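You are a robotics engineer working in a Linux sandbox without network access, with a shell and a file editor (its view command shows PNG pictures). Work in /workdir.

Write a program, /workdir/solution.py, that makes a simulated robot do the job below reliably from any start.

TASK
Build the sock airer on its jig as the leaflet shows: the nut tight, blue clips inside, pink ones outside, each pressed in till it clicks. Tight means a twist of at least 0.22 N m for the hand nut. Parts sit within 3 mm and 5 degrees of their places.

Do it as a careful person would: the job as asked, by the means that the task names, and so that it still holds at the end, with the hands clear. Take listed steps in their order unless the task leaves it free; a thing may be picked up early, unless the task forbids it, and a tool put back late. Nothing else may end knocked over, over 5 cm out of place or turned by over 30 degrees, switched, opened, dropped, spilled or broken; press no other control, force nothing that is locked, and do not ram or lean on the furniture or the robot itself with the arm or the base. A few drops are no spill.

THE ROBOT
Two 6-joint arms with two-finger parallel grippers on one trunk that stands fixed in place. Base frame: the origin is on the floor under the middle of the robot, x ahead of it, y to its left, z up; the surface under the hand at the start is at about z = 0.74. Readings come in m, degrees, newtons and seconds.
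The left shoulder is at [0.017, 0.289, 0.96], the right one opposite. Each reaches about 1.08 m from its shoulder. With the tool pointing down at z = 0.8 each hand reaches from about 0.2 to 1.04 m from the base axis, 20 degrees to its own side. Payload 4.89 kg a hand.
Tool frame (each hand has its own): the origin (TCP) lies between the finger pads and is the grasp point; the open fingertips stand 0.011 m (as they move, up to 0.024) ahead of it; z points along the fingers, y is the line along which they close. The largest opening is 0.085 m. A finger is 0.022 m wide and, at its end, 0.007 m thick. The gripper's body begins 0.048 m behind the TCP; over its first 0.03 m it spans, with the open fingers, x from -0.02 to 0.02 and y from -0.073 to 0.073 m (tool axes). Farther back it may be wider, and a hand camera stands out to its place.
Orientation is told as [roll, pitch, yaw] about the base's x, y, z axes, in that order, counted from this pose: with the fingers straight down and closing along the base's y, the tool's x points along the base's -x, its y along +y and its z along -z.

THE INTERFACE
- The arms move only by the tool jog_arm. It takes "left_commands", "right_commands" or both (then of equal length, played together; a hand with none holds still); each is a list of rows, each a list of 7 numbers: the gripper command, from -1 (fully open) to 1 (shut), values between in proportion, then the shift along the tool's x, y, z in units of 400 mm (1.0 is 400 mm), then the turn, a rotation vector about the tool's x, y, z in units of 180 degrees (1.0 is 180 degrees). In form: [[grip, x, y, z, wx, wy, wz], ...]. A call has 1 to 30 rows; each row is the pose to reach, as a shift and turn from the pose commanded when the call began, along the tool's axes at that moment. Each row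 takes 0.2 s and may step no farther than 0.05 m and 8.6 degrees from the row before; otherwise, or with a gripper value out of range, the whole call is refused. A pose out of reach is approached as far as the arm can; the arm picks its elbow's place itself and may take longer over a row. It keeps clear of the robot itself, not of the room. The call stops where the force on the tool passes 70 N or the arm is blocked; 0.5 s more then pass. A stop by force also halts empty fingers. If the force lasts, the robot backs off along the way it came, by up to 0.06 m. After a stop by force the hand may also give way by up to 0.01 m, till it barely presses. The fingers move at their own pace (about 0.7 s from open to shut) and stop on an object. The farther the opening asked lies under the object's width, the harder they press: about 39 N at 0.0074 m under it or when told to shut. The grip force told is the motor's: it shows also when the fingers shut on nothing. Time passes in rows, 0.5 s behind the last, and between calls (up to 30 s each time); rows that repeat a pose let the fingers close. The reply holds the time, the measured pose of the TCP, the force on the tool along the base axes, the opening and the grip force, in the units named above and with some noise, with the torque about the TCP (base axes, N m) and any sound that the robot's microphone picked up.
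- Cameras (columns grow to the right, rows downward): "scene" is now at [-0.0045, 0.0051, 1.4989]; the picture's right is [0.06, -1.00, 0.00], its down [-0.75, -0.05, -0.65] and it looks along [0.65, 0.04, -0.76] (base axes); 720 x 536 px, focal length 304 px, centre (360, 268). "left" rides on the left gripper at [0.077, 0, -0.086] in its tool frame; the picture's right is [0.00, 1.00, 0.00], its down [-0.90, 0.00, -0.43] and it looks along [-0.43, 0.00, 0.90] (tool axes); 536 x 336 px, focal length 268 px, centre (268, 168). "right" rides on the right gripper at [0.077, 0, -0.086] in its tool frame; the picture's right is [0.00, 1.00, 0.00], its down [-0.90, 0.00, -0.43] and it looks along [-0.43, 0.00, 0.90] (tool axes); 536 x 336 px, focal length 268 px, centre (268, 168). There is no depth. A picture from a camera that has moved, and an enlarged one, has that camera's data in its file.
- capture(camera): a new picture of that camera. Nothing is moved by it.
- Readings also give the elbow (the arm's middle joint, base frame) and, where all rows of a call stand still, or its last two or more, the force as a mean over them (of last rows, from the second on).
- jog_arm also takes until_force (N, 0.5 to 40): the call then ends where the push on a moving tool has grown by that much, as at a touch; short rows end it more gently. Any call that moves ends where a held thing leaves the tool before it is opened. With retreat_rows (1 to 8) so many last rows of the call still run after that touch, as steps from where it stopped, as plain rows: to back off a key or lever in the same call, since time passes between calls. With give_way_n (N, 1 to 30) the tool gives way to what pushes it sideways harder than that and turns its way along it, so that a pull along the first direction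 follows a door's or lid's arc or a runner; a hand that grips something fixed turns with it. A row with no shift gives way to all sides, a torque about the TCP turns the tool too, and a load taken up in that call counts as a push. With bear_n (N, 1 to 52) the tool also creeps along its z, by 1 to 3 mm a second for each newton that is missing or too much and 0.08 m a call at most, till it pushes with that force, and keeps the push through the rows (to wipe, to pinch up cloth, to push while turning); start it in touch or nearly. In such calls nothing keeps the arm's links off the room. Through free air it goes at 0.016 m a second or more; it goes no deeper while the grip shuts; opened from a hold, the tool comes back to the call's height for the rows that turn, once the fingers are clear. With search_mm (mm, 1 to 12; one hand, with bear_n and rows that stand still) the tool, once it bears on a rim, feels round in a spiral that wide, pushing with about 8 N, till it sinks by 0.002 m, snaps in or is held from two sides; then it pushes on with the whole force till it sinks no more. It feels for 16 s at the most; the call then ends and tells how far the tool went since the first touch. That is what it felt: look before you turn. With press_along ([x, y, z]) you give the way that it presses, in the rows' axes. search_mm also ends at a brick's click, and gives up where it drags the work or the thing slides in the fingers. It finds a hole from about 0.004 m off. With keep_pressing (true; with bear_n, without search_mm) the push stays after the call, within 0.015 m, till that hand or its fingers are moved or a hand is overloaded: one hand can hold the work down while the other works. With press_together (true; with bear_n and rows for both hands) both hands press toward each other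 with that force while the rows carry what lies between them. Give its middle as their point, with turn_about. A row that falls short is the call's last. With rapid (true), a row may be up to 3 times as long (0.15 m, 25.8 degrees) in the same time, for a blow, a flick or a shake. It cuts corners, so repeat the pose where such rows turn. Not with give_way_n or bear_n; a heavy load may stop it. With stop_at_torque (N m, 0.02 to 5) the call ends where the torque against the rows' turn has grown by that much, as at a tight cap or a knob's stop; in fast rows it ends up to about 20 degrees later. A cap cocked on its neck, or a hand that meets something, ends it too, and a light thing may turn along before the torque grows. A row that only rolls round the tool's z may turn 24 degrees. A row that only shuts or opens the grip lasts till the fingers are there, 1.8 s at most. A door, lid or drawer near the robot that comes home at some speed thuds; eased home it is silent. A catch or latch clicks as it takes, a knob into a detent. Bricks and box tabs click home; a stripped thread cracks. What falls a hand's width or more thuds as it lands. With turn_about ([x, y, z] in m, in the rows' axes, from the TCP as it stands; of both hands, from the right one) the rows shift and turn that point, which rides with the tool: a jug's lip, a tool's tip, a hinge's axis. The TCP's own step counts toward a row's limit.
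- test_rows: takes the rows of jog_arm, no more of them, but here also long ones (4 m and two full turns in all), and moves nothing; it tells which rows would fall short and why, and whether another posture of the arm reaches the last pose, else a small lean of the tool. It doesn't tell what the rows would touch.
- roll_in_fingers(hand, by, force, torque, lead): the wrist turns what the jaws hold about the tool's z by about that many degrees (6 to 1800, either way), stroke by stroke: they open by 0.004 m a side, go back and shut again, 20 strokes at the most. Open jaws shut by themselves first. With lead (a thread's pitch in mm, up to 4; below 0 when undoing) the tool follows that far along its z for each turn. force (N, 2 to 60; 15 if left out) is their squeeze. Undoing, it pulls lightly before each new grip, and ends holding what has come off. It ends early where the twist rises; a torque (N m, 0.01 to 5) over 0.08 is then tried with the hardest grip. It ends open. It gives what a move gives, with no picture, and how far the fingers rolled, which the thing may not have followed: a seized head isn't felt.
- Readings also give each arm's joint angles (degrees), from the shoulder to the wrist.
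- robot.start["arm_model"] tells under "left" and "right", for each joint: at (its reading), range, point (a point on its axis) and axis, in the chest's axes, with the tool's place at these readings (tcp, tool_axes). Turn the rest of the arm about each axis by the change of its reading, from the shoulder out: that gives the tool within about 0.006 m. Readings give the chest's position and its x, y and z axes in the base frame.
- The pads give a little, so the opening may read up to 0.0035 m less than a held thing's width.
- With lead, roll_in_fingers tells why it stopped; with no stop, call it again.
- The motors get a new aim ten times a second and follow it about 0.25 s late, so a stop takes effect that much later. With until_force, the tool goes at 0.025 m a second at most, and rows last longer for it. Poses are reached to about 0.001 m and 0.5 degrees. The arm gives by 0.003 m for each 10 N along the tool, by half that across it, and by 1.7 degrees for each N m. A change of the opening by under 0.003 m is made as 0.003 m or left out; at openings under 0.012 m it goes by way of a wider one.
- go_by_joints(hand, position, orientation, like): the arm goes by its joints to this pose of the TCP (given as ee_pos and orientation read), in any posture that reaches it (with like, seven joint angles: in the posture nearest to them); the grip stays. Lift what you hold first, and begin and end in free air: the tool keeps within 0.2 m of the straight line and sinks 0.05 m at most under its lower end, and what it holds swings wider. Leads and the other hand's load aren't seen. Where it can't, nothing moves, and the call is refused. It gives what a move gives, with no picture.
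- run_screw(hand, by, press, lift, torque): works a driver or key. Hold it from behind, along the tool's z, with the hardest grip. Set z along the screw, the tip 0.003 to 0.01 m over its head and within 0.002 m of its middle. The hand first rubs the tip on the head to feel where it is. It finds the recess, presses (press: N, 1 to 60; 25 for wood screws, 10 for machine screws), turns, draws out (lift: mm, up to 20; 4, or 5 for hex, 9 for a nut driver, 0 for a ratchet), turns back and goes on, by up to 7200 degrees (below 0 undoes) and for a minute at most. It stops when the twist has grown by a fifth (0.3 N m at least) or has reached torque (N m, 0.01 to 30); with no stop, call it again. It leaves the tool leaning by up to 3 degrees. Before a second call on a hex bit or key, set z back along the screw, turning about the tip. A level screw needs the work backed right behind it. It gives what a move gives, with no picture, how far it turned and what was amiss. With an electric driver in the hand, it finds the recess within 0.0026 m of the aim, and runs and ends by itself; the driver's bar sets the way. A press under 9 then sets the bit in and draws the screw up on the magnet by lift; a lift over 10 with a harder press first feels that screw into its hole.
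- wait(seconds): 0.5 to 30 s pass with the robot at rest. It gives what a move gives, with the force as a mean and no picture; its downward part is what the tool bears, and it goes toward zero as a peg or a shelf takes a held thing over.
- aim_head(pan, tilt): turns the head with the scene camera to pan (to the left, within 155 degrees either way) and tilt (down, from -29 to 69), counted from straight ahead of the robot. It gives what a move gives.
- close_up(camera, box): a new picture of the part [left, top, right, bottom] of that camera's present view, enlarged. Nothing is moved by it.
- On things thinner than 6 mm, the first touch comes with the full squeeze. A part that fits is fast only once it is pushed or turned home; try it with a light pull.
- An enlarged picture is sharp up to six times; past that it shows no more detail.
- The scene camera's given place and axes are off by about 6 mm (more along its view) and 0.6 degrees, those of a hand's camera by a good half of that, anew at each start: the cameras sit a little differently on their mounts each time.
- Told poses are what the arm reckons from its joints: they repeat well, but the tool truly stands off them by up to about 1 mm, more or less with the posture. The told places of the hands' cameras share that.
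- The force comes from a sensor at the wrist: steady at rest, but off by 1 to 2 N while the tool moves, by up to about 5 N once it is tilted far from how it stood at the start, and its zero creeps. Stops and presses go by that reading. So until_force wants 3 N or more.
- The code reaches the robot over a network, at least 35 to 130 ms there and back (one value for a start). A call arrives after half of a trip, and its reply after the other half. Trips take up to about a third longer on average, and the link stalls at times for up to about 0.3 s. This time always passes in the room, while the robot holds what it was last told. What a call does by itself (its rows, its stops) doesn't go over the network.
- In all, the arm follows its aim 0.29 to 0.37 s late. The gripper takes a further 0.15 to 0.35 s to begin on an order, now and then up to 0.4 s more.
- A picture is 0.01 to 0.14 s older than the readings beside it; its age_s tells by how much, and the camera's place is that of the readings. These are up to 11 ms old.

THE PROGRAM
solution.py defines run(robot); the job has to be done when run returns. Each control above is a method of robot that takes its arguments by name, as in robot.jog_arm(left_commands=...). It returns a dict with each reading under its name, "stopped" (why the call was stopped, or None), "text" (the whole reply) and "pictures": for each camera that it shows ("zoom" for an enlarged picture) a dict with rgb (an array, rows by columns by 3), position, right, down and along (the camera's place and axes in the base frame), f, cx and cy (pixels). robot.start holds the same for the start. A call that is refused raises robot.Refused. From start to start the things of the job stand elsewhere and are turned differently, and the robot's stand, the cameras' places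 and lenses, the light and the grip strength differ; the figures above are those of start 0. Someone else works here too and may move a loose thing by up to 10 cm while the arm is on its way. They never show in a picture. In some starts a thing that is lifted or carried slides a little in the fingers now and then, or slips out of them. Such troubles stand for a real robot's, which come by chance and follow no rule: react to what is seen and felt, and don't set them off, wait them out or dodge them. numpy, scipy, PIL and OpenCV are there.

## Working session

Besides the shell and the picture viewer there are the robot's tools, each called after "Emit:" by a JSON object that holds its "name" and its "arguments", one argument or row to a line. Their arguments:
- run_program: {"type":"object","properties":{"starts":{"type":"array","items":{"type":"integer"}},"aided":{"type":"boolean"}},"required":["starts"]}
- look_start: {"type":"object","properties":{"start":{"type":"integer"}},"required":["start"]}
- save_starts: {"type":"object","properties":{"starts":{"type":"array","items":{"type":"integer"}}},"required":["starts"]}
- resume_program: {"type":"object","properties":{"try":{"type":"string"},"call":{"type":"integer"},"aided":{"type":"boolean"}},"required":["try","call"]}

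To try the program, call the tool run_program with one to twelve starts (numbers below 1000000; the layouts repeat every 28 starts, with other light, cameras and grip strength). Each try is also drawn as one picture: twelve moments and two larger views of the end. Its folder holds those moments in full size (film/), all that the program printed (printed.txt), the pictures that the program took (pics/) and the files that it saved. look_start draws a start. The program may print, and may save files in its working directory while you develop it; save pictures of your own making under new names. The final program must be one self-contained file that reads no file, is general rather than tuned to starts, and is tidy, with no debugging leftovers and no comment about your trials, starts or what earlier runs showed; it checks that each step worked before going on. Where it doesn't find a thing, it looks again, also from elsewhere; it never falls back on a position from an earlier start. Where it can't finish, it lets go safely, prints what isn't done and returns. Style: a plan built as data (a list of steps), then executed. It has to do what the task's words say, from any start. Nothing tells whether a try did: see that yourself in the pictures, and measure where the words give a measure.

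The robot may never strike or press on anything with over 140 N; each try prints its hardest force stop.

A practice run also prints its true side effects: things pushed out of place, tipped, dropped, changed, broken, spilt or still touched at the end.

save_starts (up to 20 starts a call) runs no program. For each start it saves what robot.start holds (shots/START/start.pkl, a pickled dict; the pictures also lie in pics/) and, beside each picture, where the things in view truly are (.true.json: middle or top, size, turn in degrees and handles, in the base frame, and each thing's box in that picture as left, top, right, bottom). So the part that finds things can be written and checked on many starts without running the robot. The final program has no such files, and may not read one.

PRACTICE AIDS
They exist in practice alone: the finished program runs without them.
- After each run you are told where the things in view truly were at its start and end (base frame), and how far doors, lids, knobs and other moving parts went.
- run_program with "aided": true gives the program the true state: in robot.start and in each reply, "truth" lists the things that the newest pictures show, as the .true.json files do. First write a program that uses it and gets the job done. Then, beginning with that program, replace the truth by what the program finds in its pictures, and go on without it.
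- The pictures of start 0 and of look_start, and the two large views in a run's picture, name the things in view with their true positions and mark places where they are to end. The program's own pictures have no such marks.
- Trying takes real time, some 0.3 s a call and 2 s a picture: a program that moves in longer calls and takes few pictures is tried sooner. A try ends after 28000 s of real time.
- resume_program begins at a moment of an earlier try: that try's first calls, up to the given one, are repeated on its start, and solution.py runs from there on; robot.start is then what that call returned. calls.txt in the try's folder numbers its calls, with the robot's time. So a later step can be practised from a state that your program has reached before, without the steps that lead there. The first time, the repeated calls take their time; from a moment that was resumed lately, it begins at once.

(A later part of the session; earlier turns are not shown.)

```bash
cd /workdir && wc -l src/*.py && cat src/70_steps.py src/80_plan.py
```

```text
  272 src/10_geometry.py
  258 src/20_vision.py
  207 src/30_hand.py
  241 src/40_bench.py
  220 src/50_parts.py
  430 src/60_handling.py
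  184 src/70_steps.py
   54 src/80_plan.py
 1866 total
# ---------------------------------------------------------------- the steps

NUT_SEAT = shift(z=ARM_HEIGHT + NUT_HEIGHT)
NUT_TORQUE = 0.3  # N m, a safe margin over the 0.22 that is asked for


def arm_seat(slot):
    return SLOTS[slot] @ shift(PIN_RADIUS - PIN_HOLE, 0, ARM_HEIGHT)


def clip_seat(colour):
    return shift(CLIP_HOLES[colour], 0, CLIP_HEIGHT)


def fit_arm(bench, slot):
    """Puts an arm on a pin of the hub."""
    seat = arm_seat(slot)
    hand, _ = fetch(bench, ARM, "green", bench.jig.pose @ seat)
    arm = hand.load
    engage(bench, hand, bench.jig, seat, PIN_HEIGHT, 7 * MM)
    release(hand)
    view = hand.snap(arm.points).behind(bench.solids([arm]))
    arm.pose, seen = fit([view], ARM, "green", bench.jig.pose @ seat, play_on(UP, 20, 10))
    if seen < 0.6 or apart(arm.pose, bench.jig.pose @ seat)[0] > 3 * MM:
        bench.forget(arm)
        raise Trouble("the arm does not lie in its place")
    arm.fixed, bench.built["arm", slot] = True, arm


def roll_nut(bench, hand, degrees):
    """Turns the nut between the fingers, lets go and measures its height; returns whether it met the torque."""
    nut, hand.load = bench.built["nut"], None
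    stopped = hand.order(bench.robot.roll_in_fingers, hand=hand.name, by=degrees, lead=np.copysign(NUT_PITCH, degrees),
                         torque=NUT_TORQUE if degrees > 0 else 2 * NUT_TORQUE)
    hand.opening = hand.width
    hand.grip(NUT.width + SLACK)
    hand.move(raised(hand.pose, 0.04), 0.008)
    view = hand.snap(nut.points, 0.012)
    guess = view.best_of(NUT, "yellow", spread(bench.jig.pose @ NUT_SEAT, zs=range(-2, 16)), 1.5 * MM)
    T, seen = fit([view], NUT, "yellow", guess, (2, 2, 5, 2, 2, 0.01), 4 * MM)
    if seen < 0.5:
        raise Trouble("the nut is not made out on the stud")
    nut.pose = T
    return "torque" in (stopped or "")


def start_nut(bench):
    """Sets the nut on the stud and gives it its first turn."""
    if "nut" not in bench.built:
        hand, way = fetch(bench, NUT, "yellow", bench.jig.pose @ NUT_SEAT)
        nut = hand.load
        engage(bench, hand, bench.jig, NUT_SEAT @ way, STUD_HEIGHT - ARM_HEIGHT, 3.5 * MM)
        nut.pose, nut.fixed, bench.built["nut"] = hand.load_pose, True, nut
        roll_nut(bench, hand, 360)


def reach_knob(bench):
    """Brings the open fingers round the knob of the nut on the stud; returns the hand."""
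    foot = bench.built["nut"].pose[2, 3] - NUT.handle[2]
    place = np.r_[bench.jig.pose[:2, 3], foot + FINGERTIP + 3 * MM]
    hand = bench.nearer_hand(bench.home[:3, 3])
    over = hand.posed(place + UP * 0.04, -UP, 0)
    hand.grip(NUT.width + SLACK)
    bench.go(hand, over)
    hand.settle(over)
    hand.feel(-UP * 0.04, 5, 4 * MM)
    return hand


def tighten_nut(bench):
    """Runs the nut down on the arms until it takes the torque; one that sticks on the way is turned back."""
    tight = any(roll_nut(bench, reach_knob(bench), 720) for _ in range(6))
    high = bench.built["nut"].pose[2, 3] - (bench.jig.pose @ NUT_SEAT)[2, 3]
    if tight and high > 2 * MM:
        roll_nut(bench, reach_knob(bench), -360)
    if not tight or high > 2 * MM:
        raise Trouble(f"the nut is {'stuck' if tight else 'loose'}, {high / MM:.0f} mm over the arms")


def survey(bench):
    """Measures each arm from above; returns a view of each."""
    hand = bench.nearer_hand(bench.home[:3, 3])
    bench.go(hand, bench.viewpoint(hand, np.vstack([part.points for part in bench.built.values()]), 0.44))
    hand.grip(FULL_OPENING)
    views = []
    for slot in range(6):
        arm, *clips = (bench.built[kind, slot] for kind in ("arm", *CLIP_HOLES) if (kind, slot) in bench.built)
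        views.append(hand.snap(np.vstack([part.points for part in (arm, *clips)]), 0.012))
        view = views[-1].behind(bench.solids([arm, bench.jig], 1 * MM))
        guess = view.best_of(ARM, "green", [bench.swung(arm.pose, angle) for angle in span(5, 0.25)], 1 * MM)
        T, seen = fit([view], ARM, "green", guess, KNOWN)
        if seen < 0.4:
            raise Trouble("an arm is not made out on the jig")
        arm.pose = T
        for clip in clips:
            clip.pose = arm.pose @ clip_seat(clip.colour)
    return views


def clicked(hand):
    return "snap" in hand.heard or "click" in hand.heard


def press_till_click(hand, depth):
    for force in (24, 32, 40):
        if not clicked(hand):
            hand.feel(-UP * depth, force, 1 * MM)


def press_home(bench, clip):
    """Pushes on a clip with the shut fingertips, which can bear harder than a grip."""
    hand = bench.grasp.hand
    over, lowest = fingertip_on(clip.pose[:3, 3] + UP * 0.006, clip.pose @ inv(bench.grasp.hold))
    bench.go(hand, raised(over, 0.006))
    hand.grip(0)
    hand.settle(over, lowest)
    press_till_click(hand, 0.06)
    hand.move(raised(over, 0.01))
    if not clicked(hand):
        raise Trouble(f"the {clip} does not click")


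def fit_clip(bench, colour, slot):
    """Sets a clip in its hole and presses it till it clicks."""
    arm, seat = bench.built["arm", slot], clip_seat(colour)
    if (colour, slot) not in bench.built:
        hand, way = fetch(bench, CLIP, colour, arm.pose @ seat)
        clip, hand.heard = hand.load, ""
        engage(bench, hand, arm, seat @ way, CLIP_STUD, 5 * MM)
        press_till_click(hand, 0.028)
        release(hand)
        clip.pose = arm.pose @ seat @ way
        if not clicked(hand) and not confirm(bench, hand, clip):
            raise Trouble(f"the {clip} does not stand in its hole")
        clip.fixed, bench.built[colour, slot] = True, clip
    if not clicked(bench.grasp.hand):
        press_home(bench, bench.built[colour, slot])


def skews(bench):
    """How far each pink clip stands to the side of its place, as the hub stands between its pins and its jig."""
    survey(bench)
    arms = [inv(bench.home @ SLOTS[slot]) @ bench.built["arm", slot].pose for slot in range(6)]
    hub = turn("z", np.mean([bearing(apply(T, ARM.key)) for T in arms]) / 2)
    return np.array([(inv(hub) @ T @ clip_seat("pink"))[1, 3] for T in arms])


def push_aside(bench, clip, distance):
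    """Pushes a built-in clip along its y with one of the open fingers, which swings its arm on the pin."""
    grasp = min(grasps(bench, clip, clip.pose, True), key=cost_of, default=None)
    if not grasp:
        raise Trouble(f"no hand gets at a {clip}")
    hand = grasp.hand
    hand.grip(grasp.width + SLACK)
    bench.go(hand, raised(grasp.tool, RISE))
    T, seen = locate(hand.snap(clip.points).behind(bench.solids([clip])), CLIP, clip.colour, clip.pose)
    around = pose((T if seen > 0.45 else clip.pose)[:3, 3], clip.pose[:3, :3]) @ inv(grasp.hold)
    hand.settle(raised(around, RISE))
    if not hand.feel(-UP * (RISE - 6 * MM), 5, 3 * MM):
        step = clip.pose[:3, 1] * (distance + np.copysign(hand.width - CLIP.width, distance) / 2)
        hand.settle(moved(around, step + UP * 6 * MM), (0, 0, 0.015))
        hand.move(raised(around, 6 * MM))
    hand.move(raised(around, RISE), 0.008)


def straighten(bench):
    """The hub has some play in the jig, so the nut leaves the arms askew on their pins: eases them into line."""
    for limit in (1 * MM, 1.5 * MM, 2 * MM):
        askew = {slot: offset for slot, offset in enumerate(skews(bench)) if abs(offset) > limit}
        if not askew:
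            return
        for slot, offset in askew.items():
            push_aside(bench, bench.built["pink", slot], -offset)
    raise Trouble("the arms stay askew")


def check_clips(bench):
    """Looks whether each hole has its clip."""
    views, _ = survey(bench)
    for colour, (slot, view) in itertools.product(CLIP_HOLES, enumerate(views)):
        clip = bench.built[colour, slot]
        in_sight = view.behind(bench.solids([clip], 3 * MM)).shows(apply(clip.pose, CLIP_HEAD)).all()
        if in_sight and not stands_at(view, colour, clip.pose):
            raise Trouble(f"a {clip} is not seen in its place")
# ---------------------------------------------------------------- the plan

PLAN = (
    [("find the jig", find_jig)]
    + [(f"calibrate the {side} camera", calibrate, side) for side in ("left", "right")]
    + [("measure the leaflet", measure_leaflet), ("find the parts", find_parts), ("find the jig's posts", find_posts)]
    + [(f"fit arm {slot + 1}", fit_arm, slot) for slot in range(6)]
    + [("start the nut", start_nut), ("tighten the nut", tighten_nut), ("measure the arms", survey)]
    + [(f"fit {colour} clip {slot + 1}", fit_clip, colour, slot) for colour in ("blue", "pink") for slot in range(6)]
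    + [("straighten the arms", straighten), ("check the clips", check_clips)]
)
ATTEMPTS = 8


def recover(bench):
    """After a trouble: notes a part that a hand has lost, and puts aside one that it still holds."""
    for hand in bench.hands:
        hand.pause()
        if hand.load and holds(hand):
            put_aside(bench, hand)
        if hand.load:
            hand.load.pose = (hand.load.pose + hand.load_pose) / 2
            bench.forget(hand.load)
            hand.load = None


def attempt(bench, name, action, *arguments):
    """Tries a step once; returns whether it worked."""
    try:
        action(bench, *arguments)
    except Trouble as trouble:
        print(f"{name}: {trouble}")
        return False
    return True


def clear_hands(bench):
    for hand in bench.hands:
        bench.park(hand)


def run(robot):
    bench = Bench(robot)
    for number, step in enumerate(PLAN):
        for _ in range(ATTEMPTS):
            if attempt(bench, *step):
                break
            any(attempt(bench, "free the hands", recover) for _ in range(ATTEMPTS))
        else:
            attempt(bench, "clear the hands", clear_hands)
            print("Not done:", ", ".join(step[0] for step in PLAN[number:]))
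            return
    attempt(bench, "clear the hands", clear_hands)
    print("The airer is built.")
```

```bash
cd /workdir && cat dev/build.sh dev/resume.sh dev/try_under.py dev/drop.py; cat dev/debug.py
```

```text
#!/bin/sh
# build.sh [try-file] : development build
cd /workdir && cat src/*.py $1 dev/debug.py > solution.py && python -m py_compile solution.py && python -m pyflakes solution.py 2>/dev/null | head
#!/bin/sh
# resume.sh run call try-file
cd /workdir && dev/build.sh $3 && python - <<EOF
import pickle,base64
c=pickle.load(open('runs/$1/checkpoints.pkl','rb'))[$2]
open('solution.py','a').write('\nCKPT_CALL=$2\nCKPT_LABEL=%r\nCKPT=%r\n'%(c[0],base64.b64encode(c[1])))
print(c[0])
EOF


def run(robot):
    bench = restore(robot)
    find_posts(bench)
    for p in list(bench.parts):
        if p.fallen and not p.fixed: bench.forget(p)
    first = [s[0] for s in PLAN].index(CKPT_LABEL)
    for step in PLAN[first:first + (3 if 'pink' in CKPT_LABEL else 1)]:
        for _ in range(3):
            if attempt(bench, *step): break
            attempt(bench, "free the hands", recover)
        else: return
    clear_hands(bench)


# ---- practice only: let go of some parts on the way
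_follow = Hand.follow
_DROP = dict(n=0)
def _follow2(self, path):
    if 'rng' not in _DROP:
        _DROP['rng'] = rng = np.random.default_rng(int(abs(np.sum(self.robot.start['pictures']['scene']['position'])) * 1e5) + DROP_SEED)
        _DROP['at'] = set(rng.choice(13, DROP_COUNT, replace=False).tolist())
    if self.load and self.load.shape is CLIP and len(path) > 9 and DBG['bench'].grasp.final:
        _DROP['n'] += 1
        if _DROP['n'] - 1 in _DROP['at']:
            k = int(_DROP['rng'].integers(3, len(path) - 3))
            self.play(path[:k]); self.opening = 0.025; self.play(path[k:k + 3]); self.grip(0)
            raise Trouble('practice drop')
    _follow(self, path)
Hand.follow = _follow2
DROP_SEED, DROP_COUNT = 1, 3


# ---- development hooks
import pickle, time, warnings
warnings.filterwarnings('ignore', 'Gimbal')
np.set_printoptions(suppress=True, precision=2, linewidth=200)
DBG = dict(n=0, views=[], fits=[], quiet=False)
_log = open('log.txt', 'w')
def log(*a):
    print(*a, file=_log); _log.flush()
def fmt(T):
    return '[%.1f %.1f %.1f | %.2f %.2f %.2f]' % (*(T[:3, 3] * 1000), *Rotation.from_matrix(T[:3, :3]).as_euler('xyz', degrees=True))
_vinit = View.__init__
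def _init(self, picture, *a, **k):
    _vinit(self, picture, *a, **k); self.picture = picture
View.__init__ = _init
_fit = fit
def fit(views, shape, colour, T, play, *a, **k):
    R, seen = _fit(views, shape, colour, T, play, *a, **k)
    if len(views) > 1: return R, seen
    _record(views[0], shape, colour, T, play, a, k, R, seen)
    return R, seen
def _record(self, shape, colour, T, play, a, k, R, seen):
    DBG['n'] += 1
    pts = self.edges(shape, R)[0]
    log('  fit', DBG['n'], shape.name, colour, fmt(R), 'seen %.2f of %d' % (seen, len(pts)), 'f %.0f' % self.f)
    if not any(v is self.picture for v in DBG['views']): DBG['views'].append(self.picture)
    DBG['fits'].append(dict(n=DBG['n'], picture=self.picture, grey=self.grey, camera=self.camera, blockers=self.blockers, shape=shape.name, colour=colour, T=T, play=play, a=a, k=k, R=R, seen=seen))
_make_out = make_out
def make_out(views, shape, colour, lump):
    R, seen = _make_out(views, shape, colour, lump)
    if R is None:
        log('MAKE_OUT nothing', len(lump)); return R, seen
    log('MAKE_OUT', shape.name, len(lump), fmt(principal_pose(lump)), '->', fmt(R), 'seen %.2f' % seen)
    for v in views: _record(v, shape, colour, R, None, (), {}, R, seen)
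    near(R[:3, 3])
    return R, seen
def near(p):
    for t in DBG.get('truth') or []:
        if np.linalg.norm(np.subtract(t['centre'], p)) < 0.045: log('   TRUTH', t['name'], t['centre'], t['yaw'], 'tilt', t.get('tilt'), t['foot_top_z'])
_play = Hand.play
def _play2(self, path, **o):
    r = _play(self, path, **o)
    if DBG['quiet'] and not r: return r
    extra = [l for l in self.reading['text'].split('\n') if not l.startswith(('t:', 'left_', 'right_', 'left j', 'right j', 'chest', 'head'))]
    log('    t%.1f' % self.reading['t'], self.name[0], len(path), o or '', self.read('ee_pos'), self.read('orientation'), 'F', self.read('ft_force'), 'w', self.read('grip_width'), self.read('finger_force'), ' | '.join(extra)[:400].replace("the force on the tool changed by as much as was asked; the commanded pose now lies on the row's line, as far along as the tool got", 'touch'))
    return r
Hand.play = _play2
_settle = Hand.settle
def _settle2(self, goal, key=(0, 0, 0)):
    n = self.robot.calls; DBG['quiet'] = True
    try: _settle(self, goal, key)
    finally: DBG['quiet'] = False
    log('    settle x%d' % (self.robot.calls - n), self.read('ee_pos'), self.read('orientation'), 'key err', 1000 * (apply(self.pose, key) - apply(goal, key)), 'ang %.2f' % apart(self.pose, goal)[1])
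Hand.settle = _settle2
_solve = solve_mount
def solve_mount(views, poses, level=None):
    j, m = _solve(views, poses, level); log('MOUNT jig', fmt(j), 'err', fmt(inv(CAMERA_MOUNT) @ m), len(views)); return j, m
def _wrap(name, before=None, after=None):
    f = globals()[name]
    def g(*a, **k):
        if before: log(name.upper(), before(*a, **k))
        r = f(*a, **k)
        if after: log(name.upper(), '->', after(r, *a, **k))
        return r
    globals()[name] = g
_wrap('take_stock', after=lambda r, b, v, *a: ' '.join('%s%d' % (c[0] + s.name[0], len(b.loose(s, c))) for s, c in [*COUNTS, (BOARD, 'wood')]))
def fmt_grasp(g):
    return 'cost %.0f %s %s at %s tool %s hold %s rolls %.0f %.0f spare %.3f %.3f' % (g.cost, g.hand.name, g.part, fmt(g.part.pose), fmt(g.tool @ DOWNWARD), fmt(g.hold @ DOWNWARD), g.hand.roll(g.tool), g.hand.roll(g.goal @ inv(g.hold)), g.hand.spare_reach(g.tool), g.hand.spare_reach(g.goal @ inv(g.hold)))
_wrap('choose_grasp', after=lambda r, *a, **k: r and fmt_grasp(r) + ('' if r.final else (' STAGED OFFER ' if r.for_other else ' STAGED ') + fmt(r.goal)) + (' WAY %s' % r.way if r.way[2] < .99 else ''))
_wrap('drag', before=lambda b, p: fmt(p.pose), after=lambda r, b, p: '%s %s' % (r, fmt(p.pose)))
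_wrap('hand_over', before=lambda *a: '', after=lambda r, *a: fmt_grasp(r))
_wrap('find_posts', after=lambda r, b: fmt(b.parts[-1].pose))
_wrap('skews', after=lambda r, b: r * 1000)
_wrap('put_aside', before=lambda b, h: str(h.load))
_wrap('press_home', before=lambda b, c: str(c))
_wrap('examine', before=lambda b, s, c, p: '%s %s' % (c, p * 1000))
_wrap('measure_leaflet', before=lambda b: b.leaflet is not None and fmt(b.leaflet), after=lambda r, b: '%s %s' % (b.leaflet is not None and fmt(b.leaflet), b.doubt))
_wrap('carve', after=lambda r, *a: len(r))
_wrap('lookout', after=lambda r, b, h, base, over, m: 1000 * apply(inv(over), r[:3, 3]))
_wrap('measure_hold', before=None, after=lambda r, h, *a: fmt(h.hold @ DOWNWARD) + ' key %s' % (apply(h.hold, h.load.shape.key) * 1000))
_wrap('pick', after=lambda r, b, g: 'moved' if not g.hand.load else fmt(g.hand.hold @ DOWNWARD) + ' key %s' % (apply(g.hand.hold, g.part.shape.key) * 1000))
_wrap('line_up', after=lambda r, b, h, base, seat, *a: 'in seat frame %s key err %s' % (fmt(inv(base.pose @ seat) @ h.pose @ h.hold), 1000 * (apply(inv(base.pose @ seat) @ h.pose @ h.hold, h.load.shape.key) - h.load.shape.key)))
_wrap('engage', after=lambda r, b, h, base, seat, *a: fmt(inv(base.pose @ seat) @ h.pose @ h.hold))
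_wrap('survey', after=lambda r, b: 'hub %.2f ' % np.mean([bearing(apply(inv(b.home @ SLOTS[k]) @ b.built['arm', k].pose, ARM.key)) for k in range(6)]) + ' '.join('(x%.1f y%.1f a%.1f)' % (*(1000 * (apply(inv(b.home @ arm_seat(k)) @ b.built['arm', k].pose, (.051, 0, 0)) - (.051, 0, 0)))[:2], bearing((inv(b.home @ arm_seat(k)) @ b.built['arm', k].pose)[:3, 0])) for k in range(6)))
def odd():
    for t in DBG.get('truth') or []:
        if t.get('tilt', 0) > 2 or .748 < t['foot_top_z'][0] < .816 or t['foot_top_z'][0] > .823: log('   TRUTH', t['name'], t['centre'], t['yaw'], 'tilt', t.get('tilt'), t['foot_top_z'])
_tinit = Trouble.__init__
def _t2(self, *a):
    _tinit(self, *a); log('TROUBLE', *a); odd()
Trouble.__init__ = _t2
import io, zlib, base64
_CK = {}
_CLS = dict(Grasp=Grasp, Bench=Bench, Hand=Hand, Part=Part, View=View, **{'S' + s.name: s for s in list(globals().values()) if isinstance(s, Shape)})
class _Robot:
    def __init__(self, robot): self._r = robot; self.calls = globals().get('CKPT_CALL', 0)
    def __getattr__(self, name):
        f = getattr(self._r, name)
        if name in ('start', 'Refused'): return f
        def g(**k):
            self.calls += 1
            r = f(**k)
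            if name not in ('jog_arm', 'capture', 'close_up', 'wait', 'aim_head'):
                log('    CALL', name, k, ' | '.join(l for l in r['text'].split('\n') if not l.startswith(('t:', 'left_', 'right_', 'left j', 'right j', 'chest', 'head'))), *[r.get(k.get('hand', 'left') + '_' + w) for w in ('ee_pos', 'orientation', 'ft_force', 'wrist_torque', 'grip_width')])
            if r.get('truth'): DBG['truth'] = r['truth']
            return r
        return g
def checkpoint(bench, label):
    class P(pickle.Pickler):
        def persistent_id(self, o):
            if isinstance(o, _Robot): return 'robot'
            if isinstance(o, np.ndarray) and o.size > 100000: return ('zeros', o.shape)
            for k, v in _CLS.items():
                if v is o: return k
    f = io.BytesIO(); P(f, protocol=2).dump(bench)
    _CK[bench.robot.calls] = (label, zlib.compress(f.getvalue())); log('CHECKPOINT', bench.robot.calls, label)
    pickle.dump(_CK, open('checkpoints.pkl', 'wb'))
def restore(robot):
    class U(pickle.Unpickler):
        def persistent_load(self, k):
            return robot if k == 'robot' else np.zeros(k[1], np.float32) if isinstance(k, tuple) else _CLS[k]
    bench = U(io.BytesIO(zlib.decompress(base64.b64decode(CKPT)))).load()
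    r = robot.wait(seconds=0.5)
    for h in bench.hands: h.reading = r
    return bench
def final_truth(robot):
    b = DBG.get('bench')
    if not (b and DBG.get('truth') and b.home is not None): return
    robot.capture(camera='scene')
    rows = []
    for t in DBG['truth']:
        p = apply(inv(b.home), t['centre']); k = int(np.round(bearing(p) / 60)) % 6
        q = apply(inv(SLOTS[k]), p) * 1000; yaw = (t['yaw'] - bearing((b.home @ SLOTS[k])[:3, 0]) + 90) % 180 - 90
        rows.append((t['name'], round(q[0] / 20), k, '%s%d(%.0f %.1f %.0f y%.0f t%s)' % (t['name'][-4:].strip(), k, *q, yaw, t.get('tilt', 0))))
    log('FINAL', ' '.join(r[-1] for r in sorted(rows)))
def _step(name, action):
    def g(b, *a):
        DBG['bench'] = b
        checkpoint(b, name); return action(b, *a)
    return g
PLAN = [(s[0], _step(s[0], globals()[s[1].__name__]), *s[2:]) for s in PLAN]
_run = run
def run(robot):
    robot = _Robot(robot)
    t0 = time.time(); c0 = time.process_time()
    try:
        _run(robot)
        final_truth(robot)
    except Exception as e:
        import traceback; log(traceback.format_exc()); print('CRASH', repr(e))
    finally:
        log('REAL %.0f s, cpu %.0f s' % (time.time() - t0, time.process_time() - c0))
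        for p in DBG['views']:
            if 'png' not in p: p['png'] = cv2.imencode('.jpg', p['rgb'][..., ::-1], [cv2.IMWRITE_JPEG_QUALITY, 96, cv2.IMWRITE_JPEG_SAMPLING_FACTOR, cv2.IMWRITE_JPEG_SAMPLING_FACTOR_444])[1]
        slim = {id(p): {k: v for k, v in p.items() if k != 'rgb'} for p in DBG['views']}
        pickle.dump([dict(f, picture=slim[id(f['picture'])], blockers=[b.astype(np.float32) for b in f['blockers']]) for f in DBG['fits']], open('fits.pkl', 'wb'))
```

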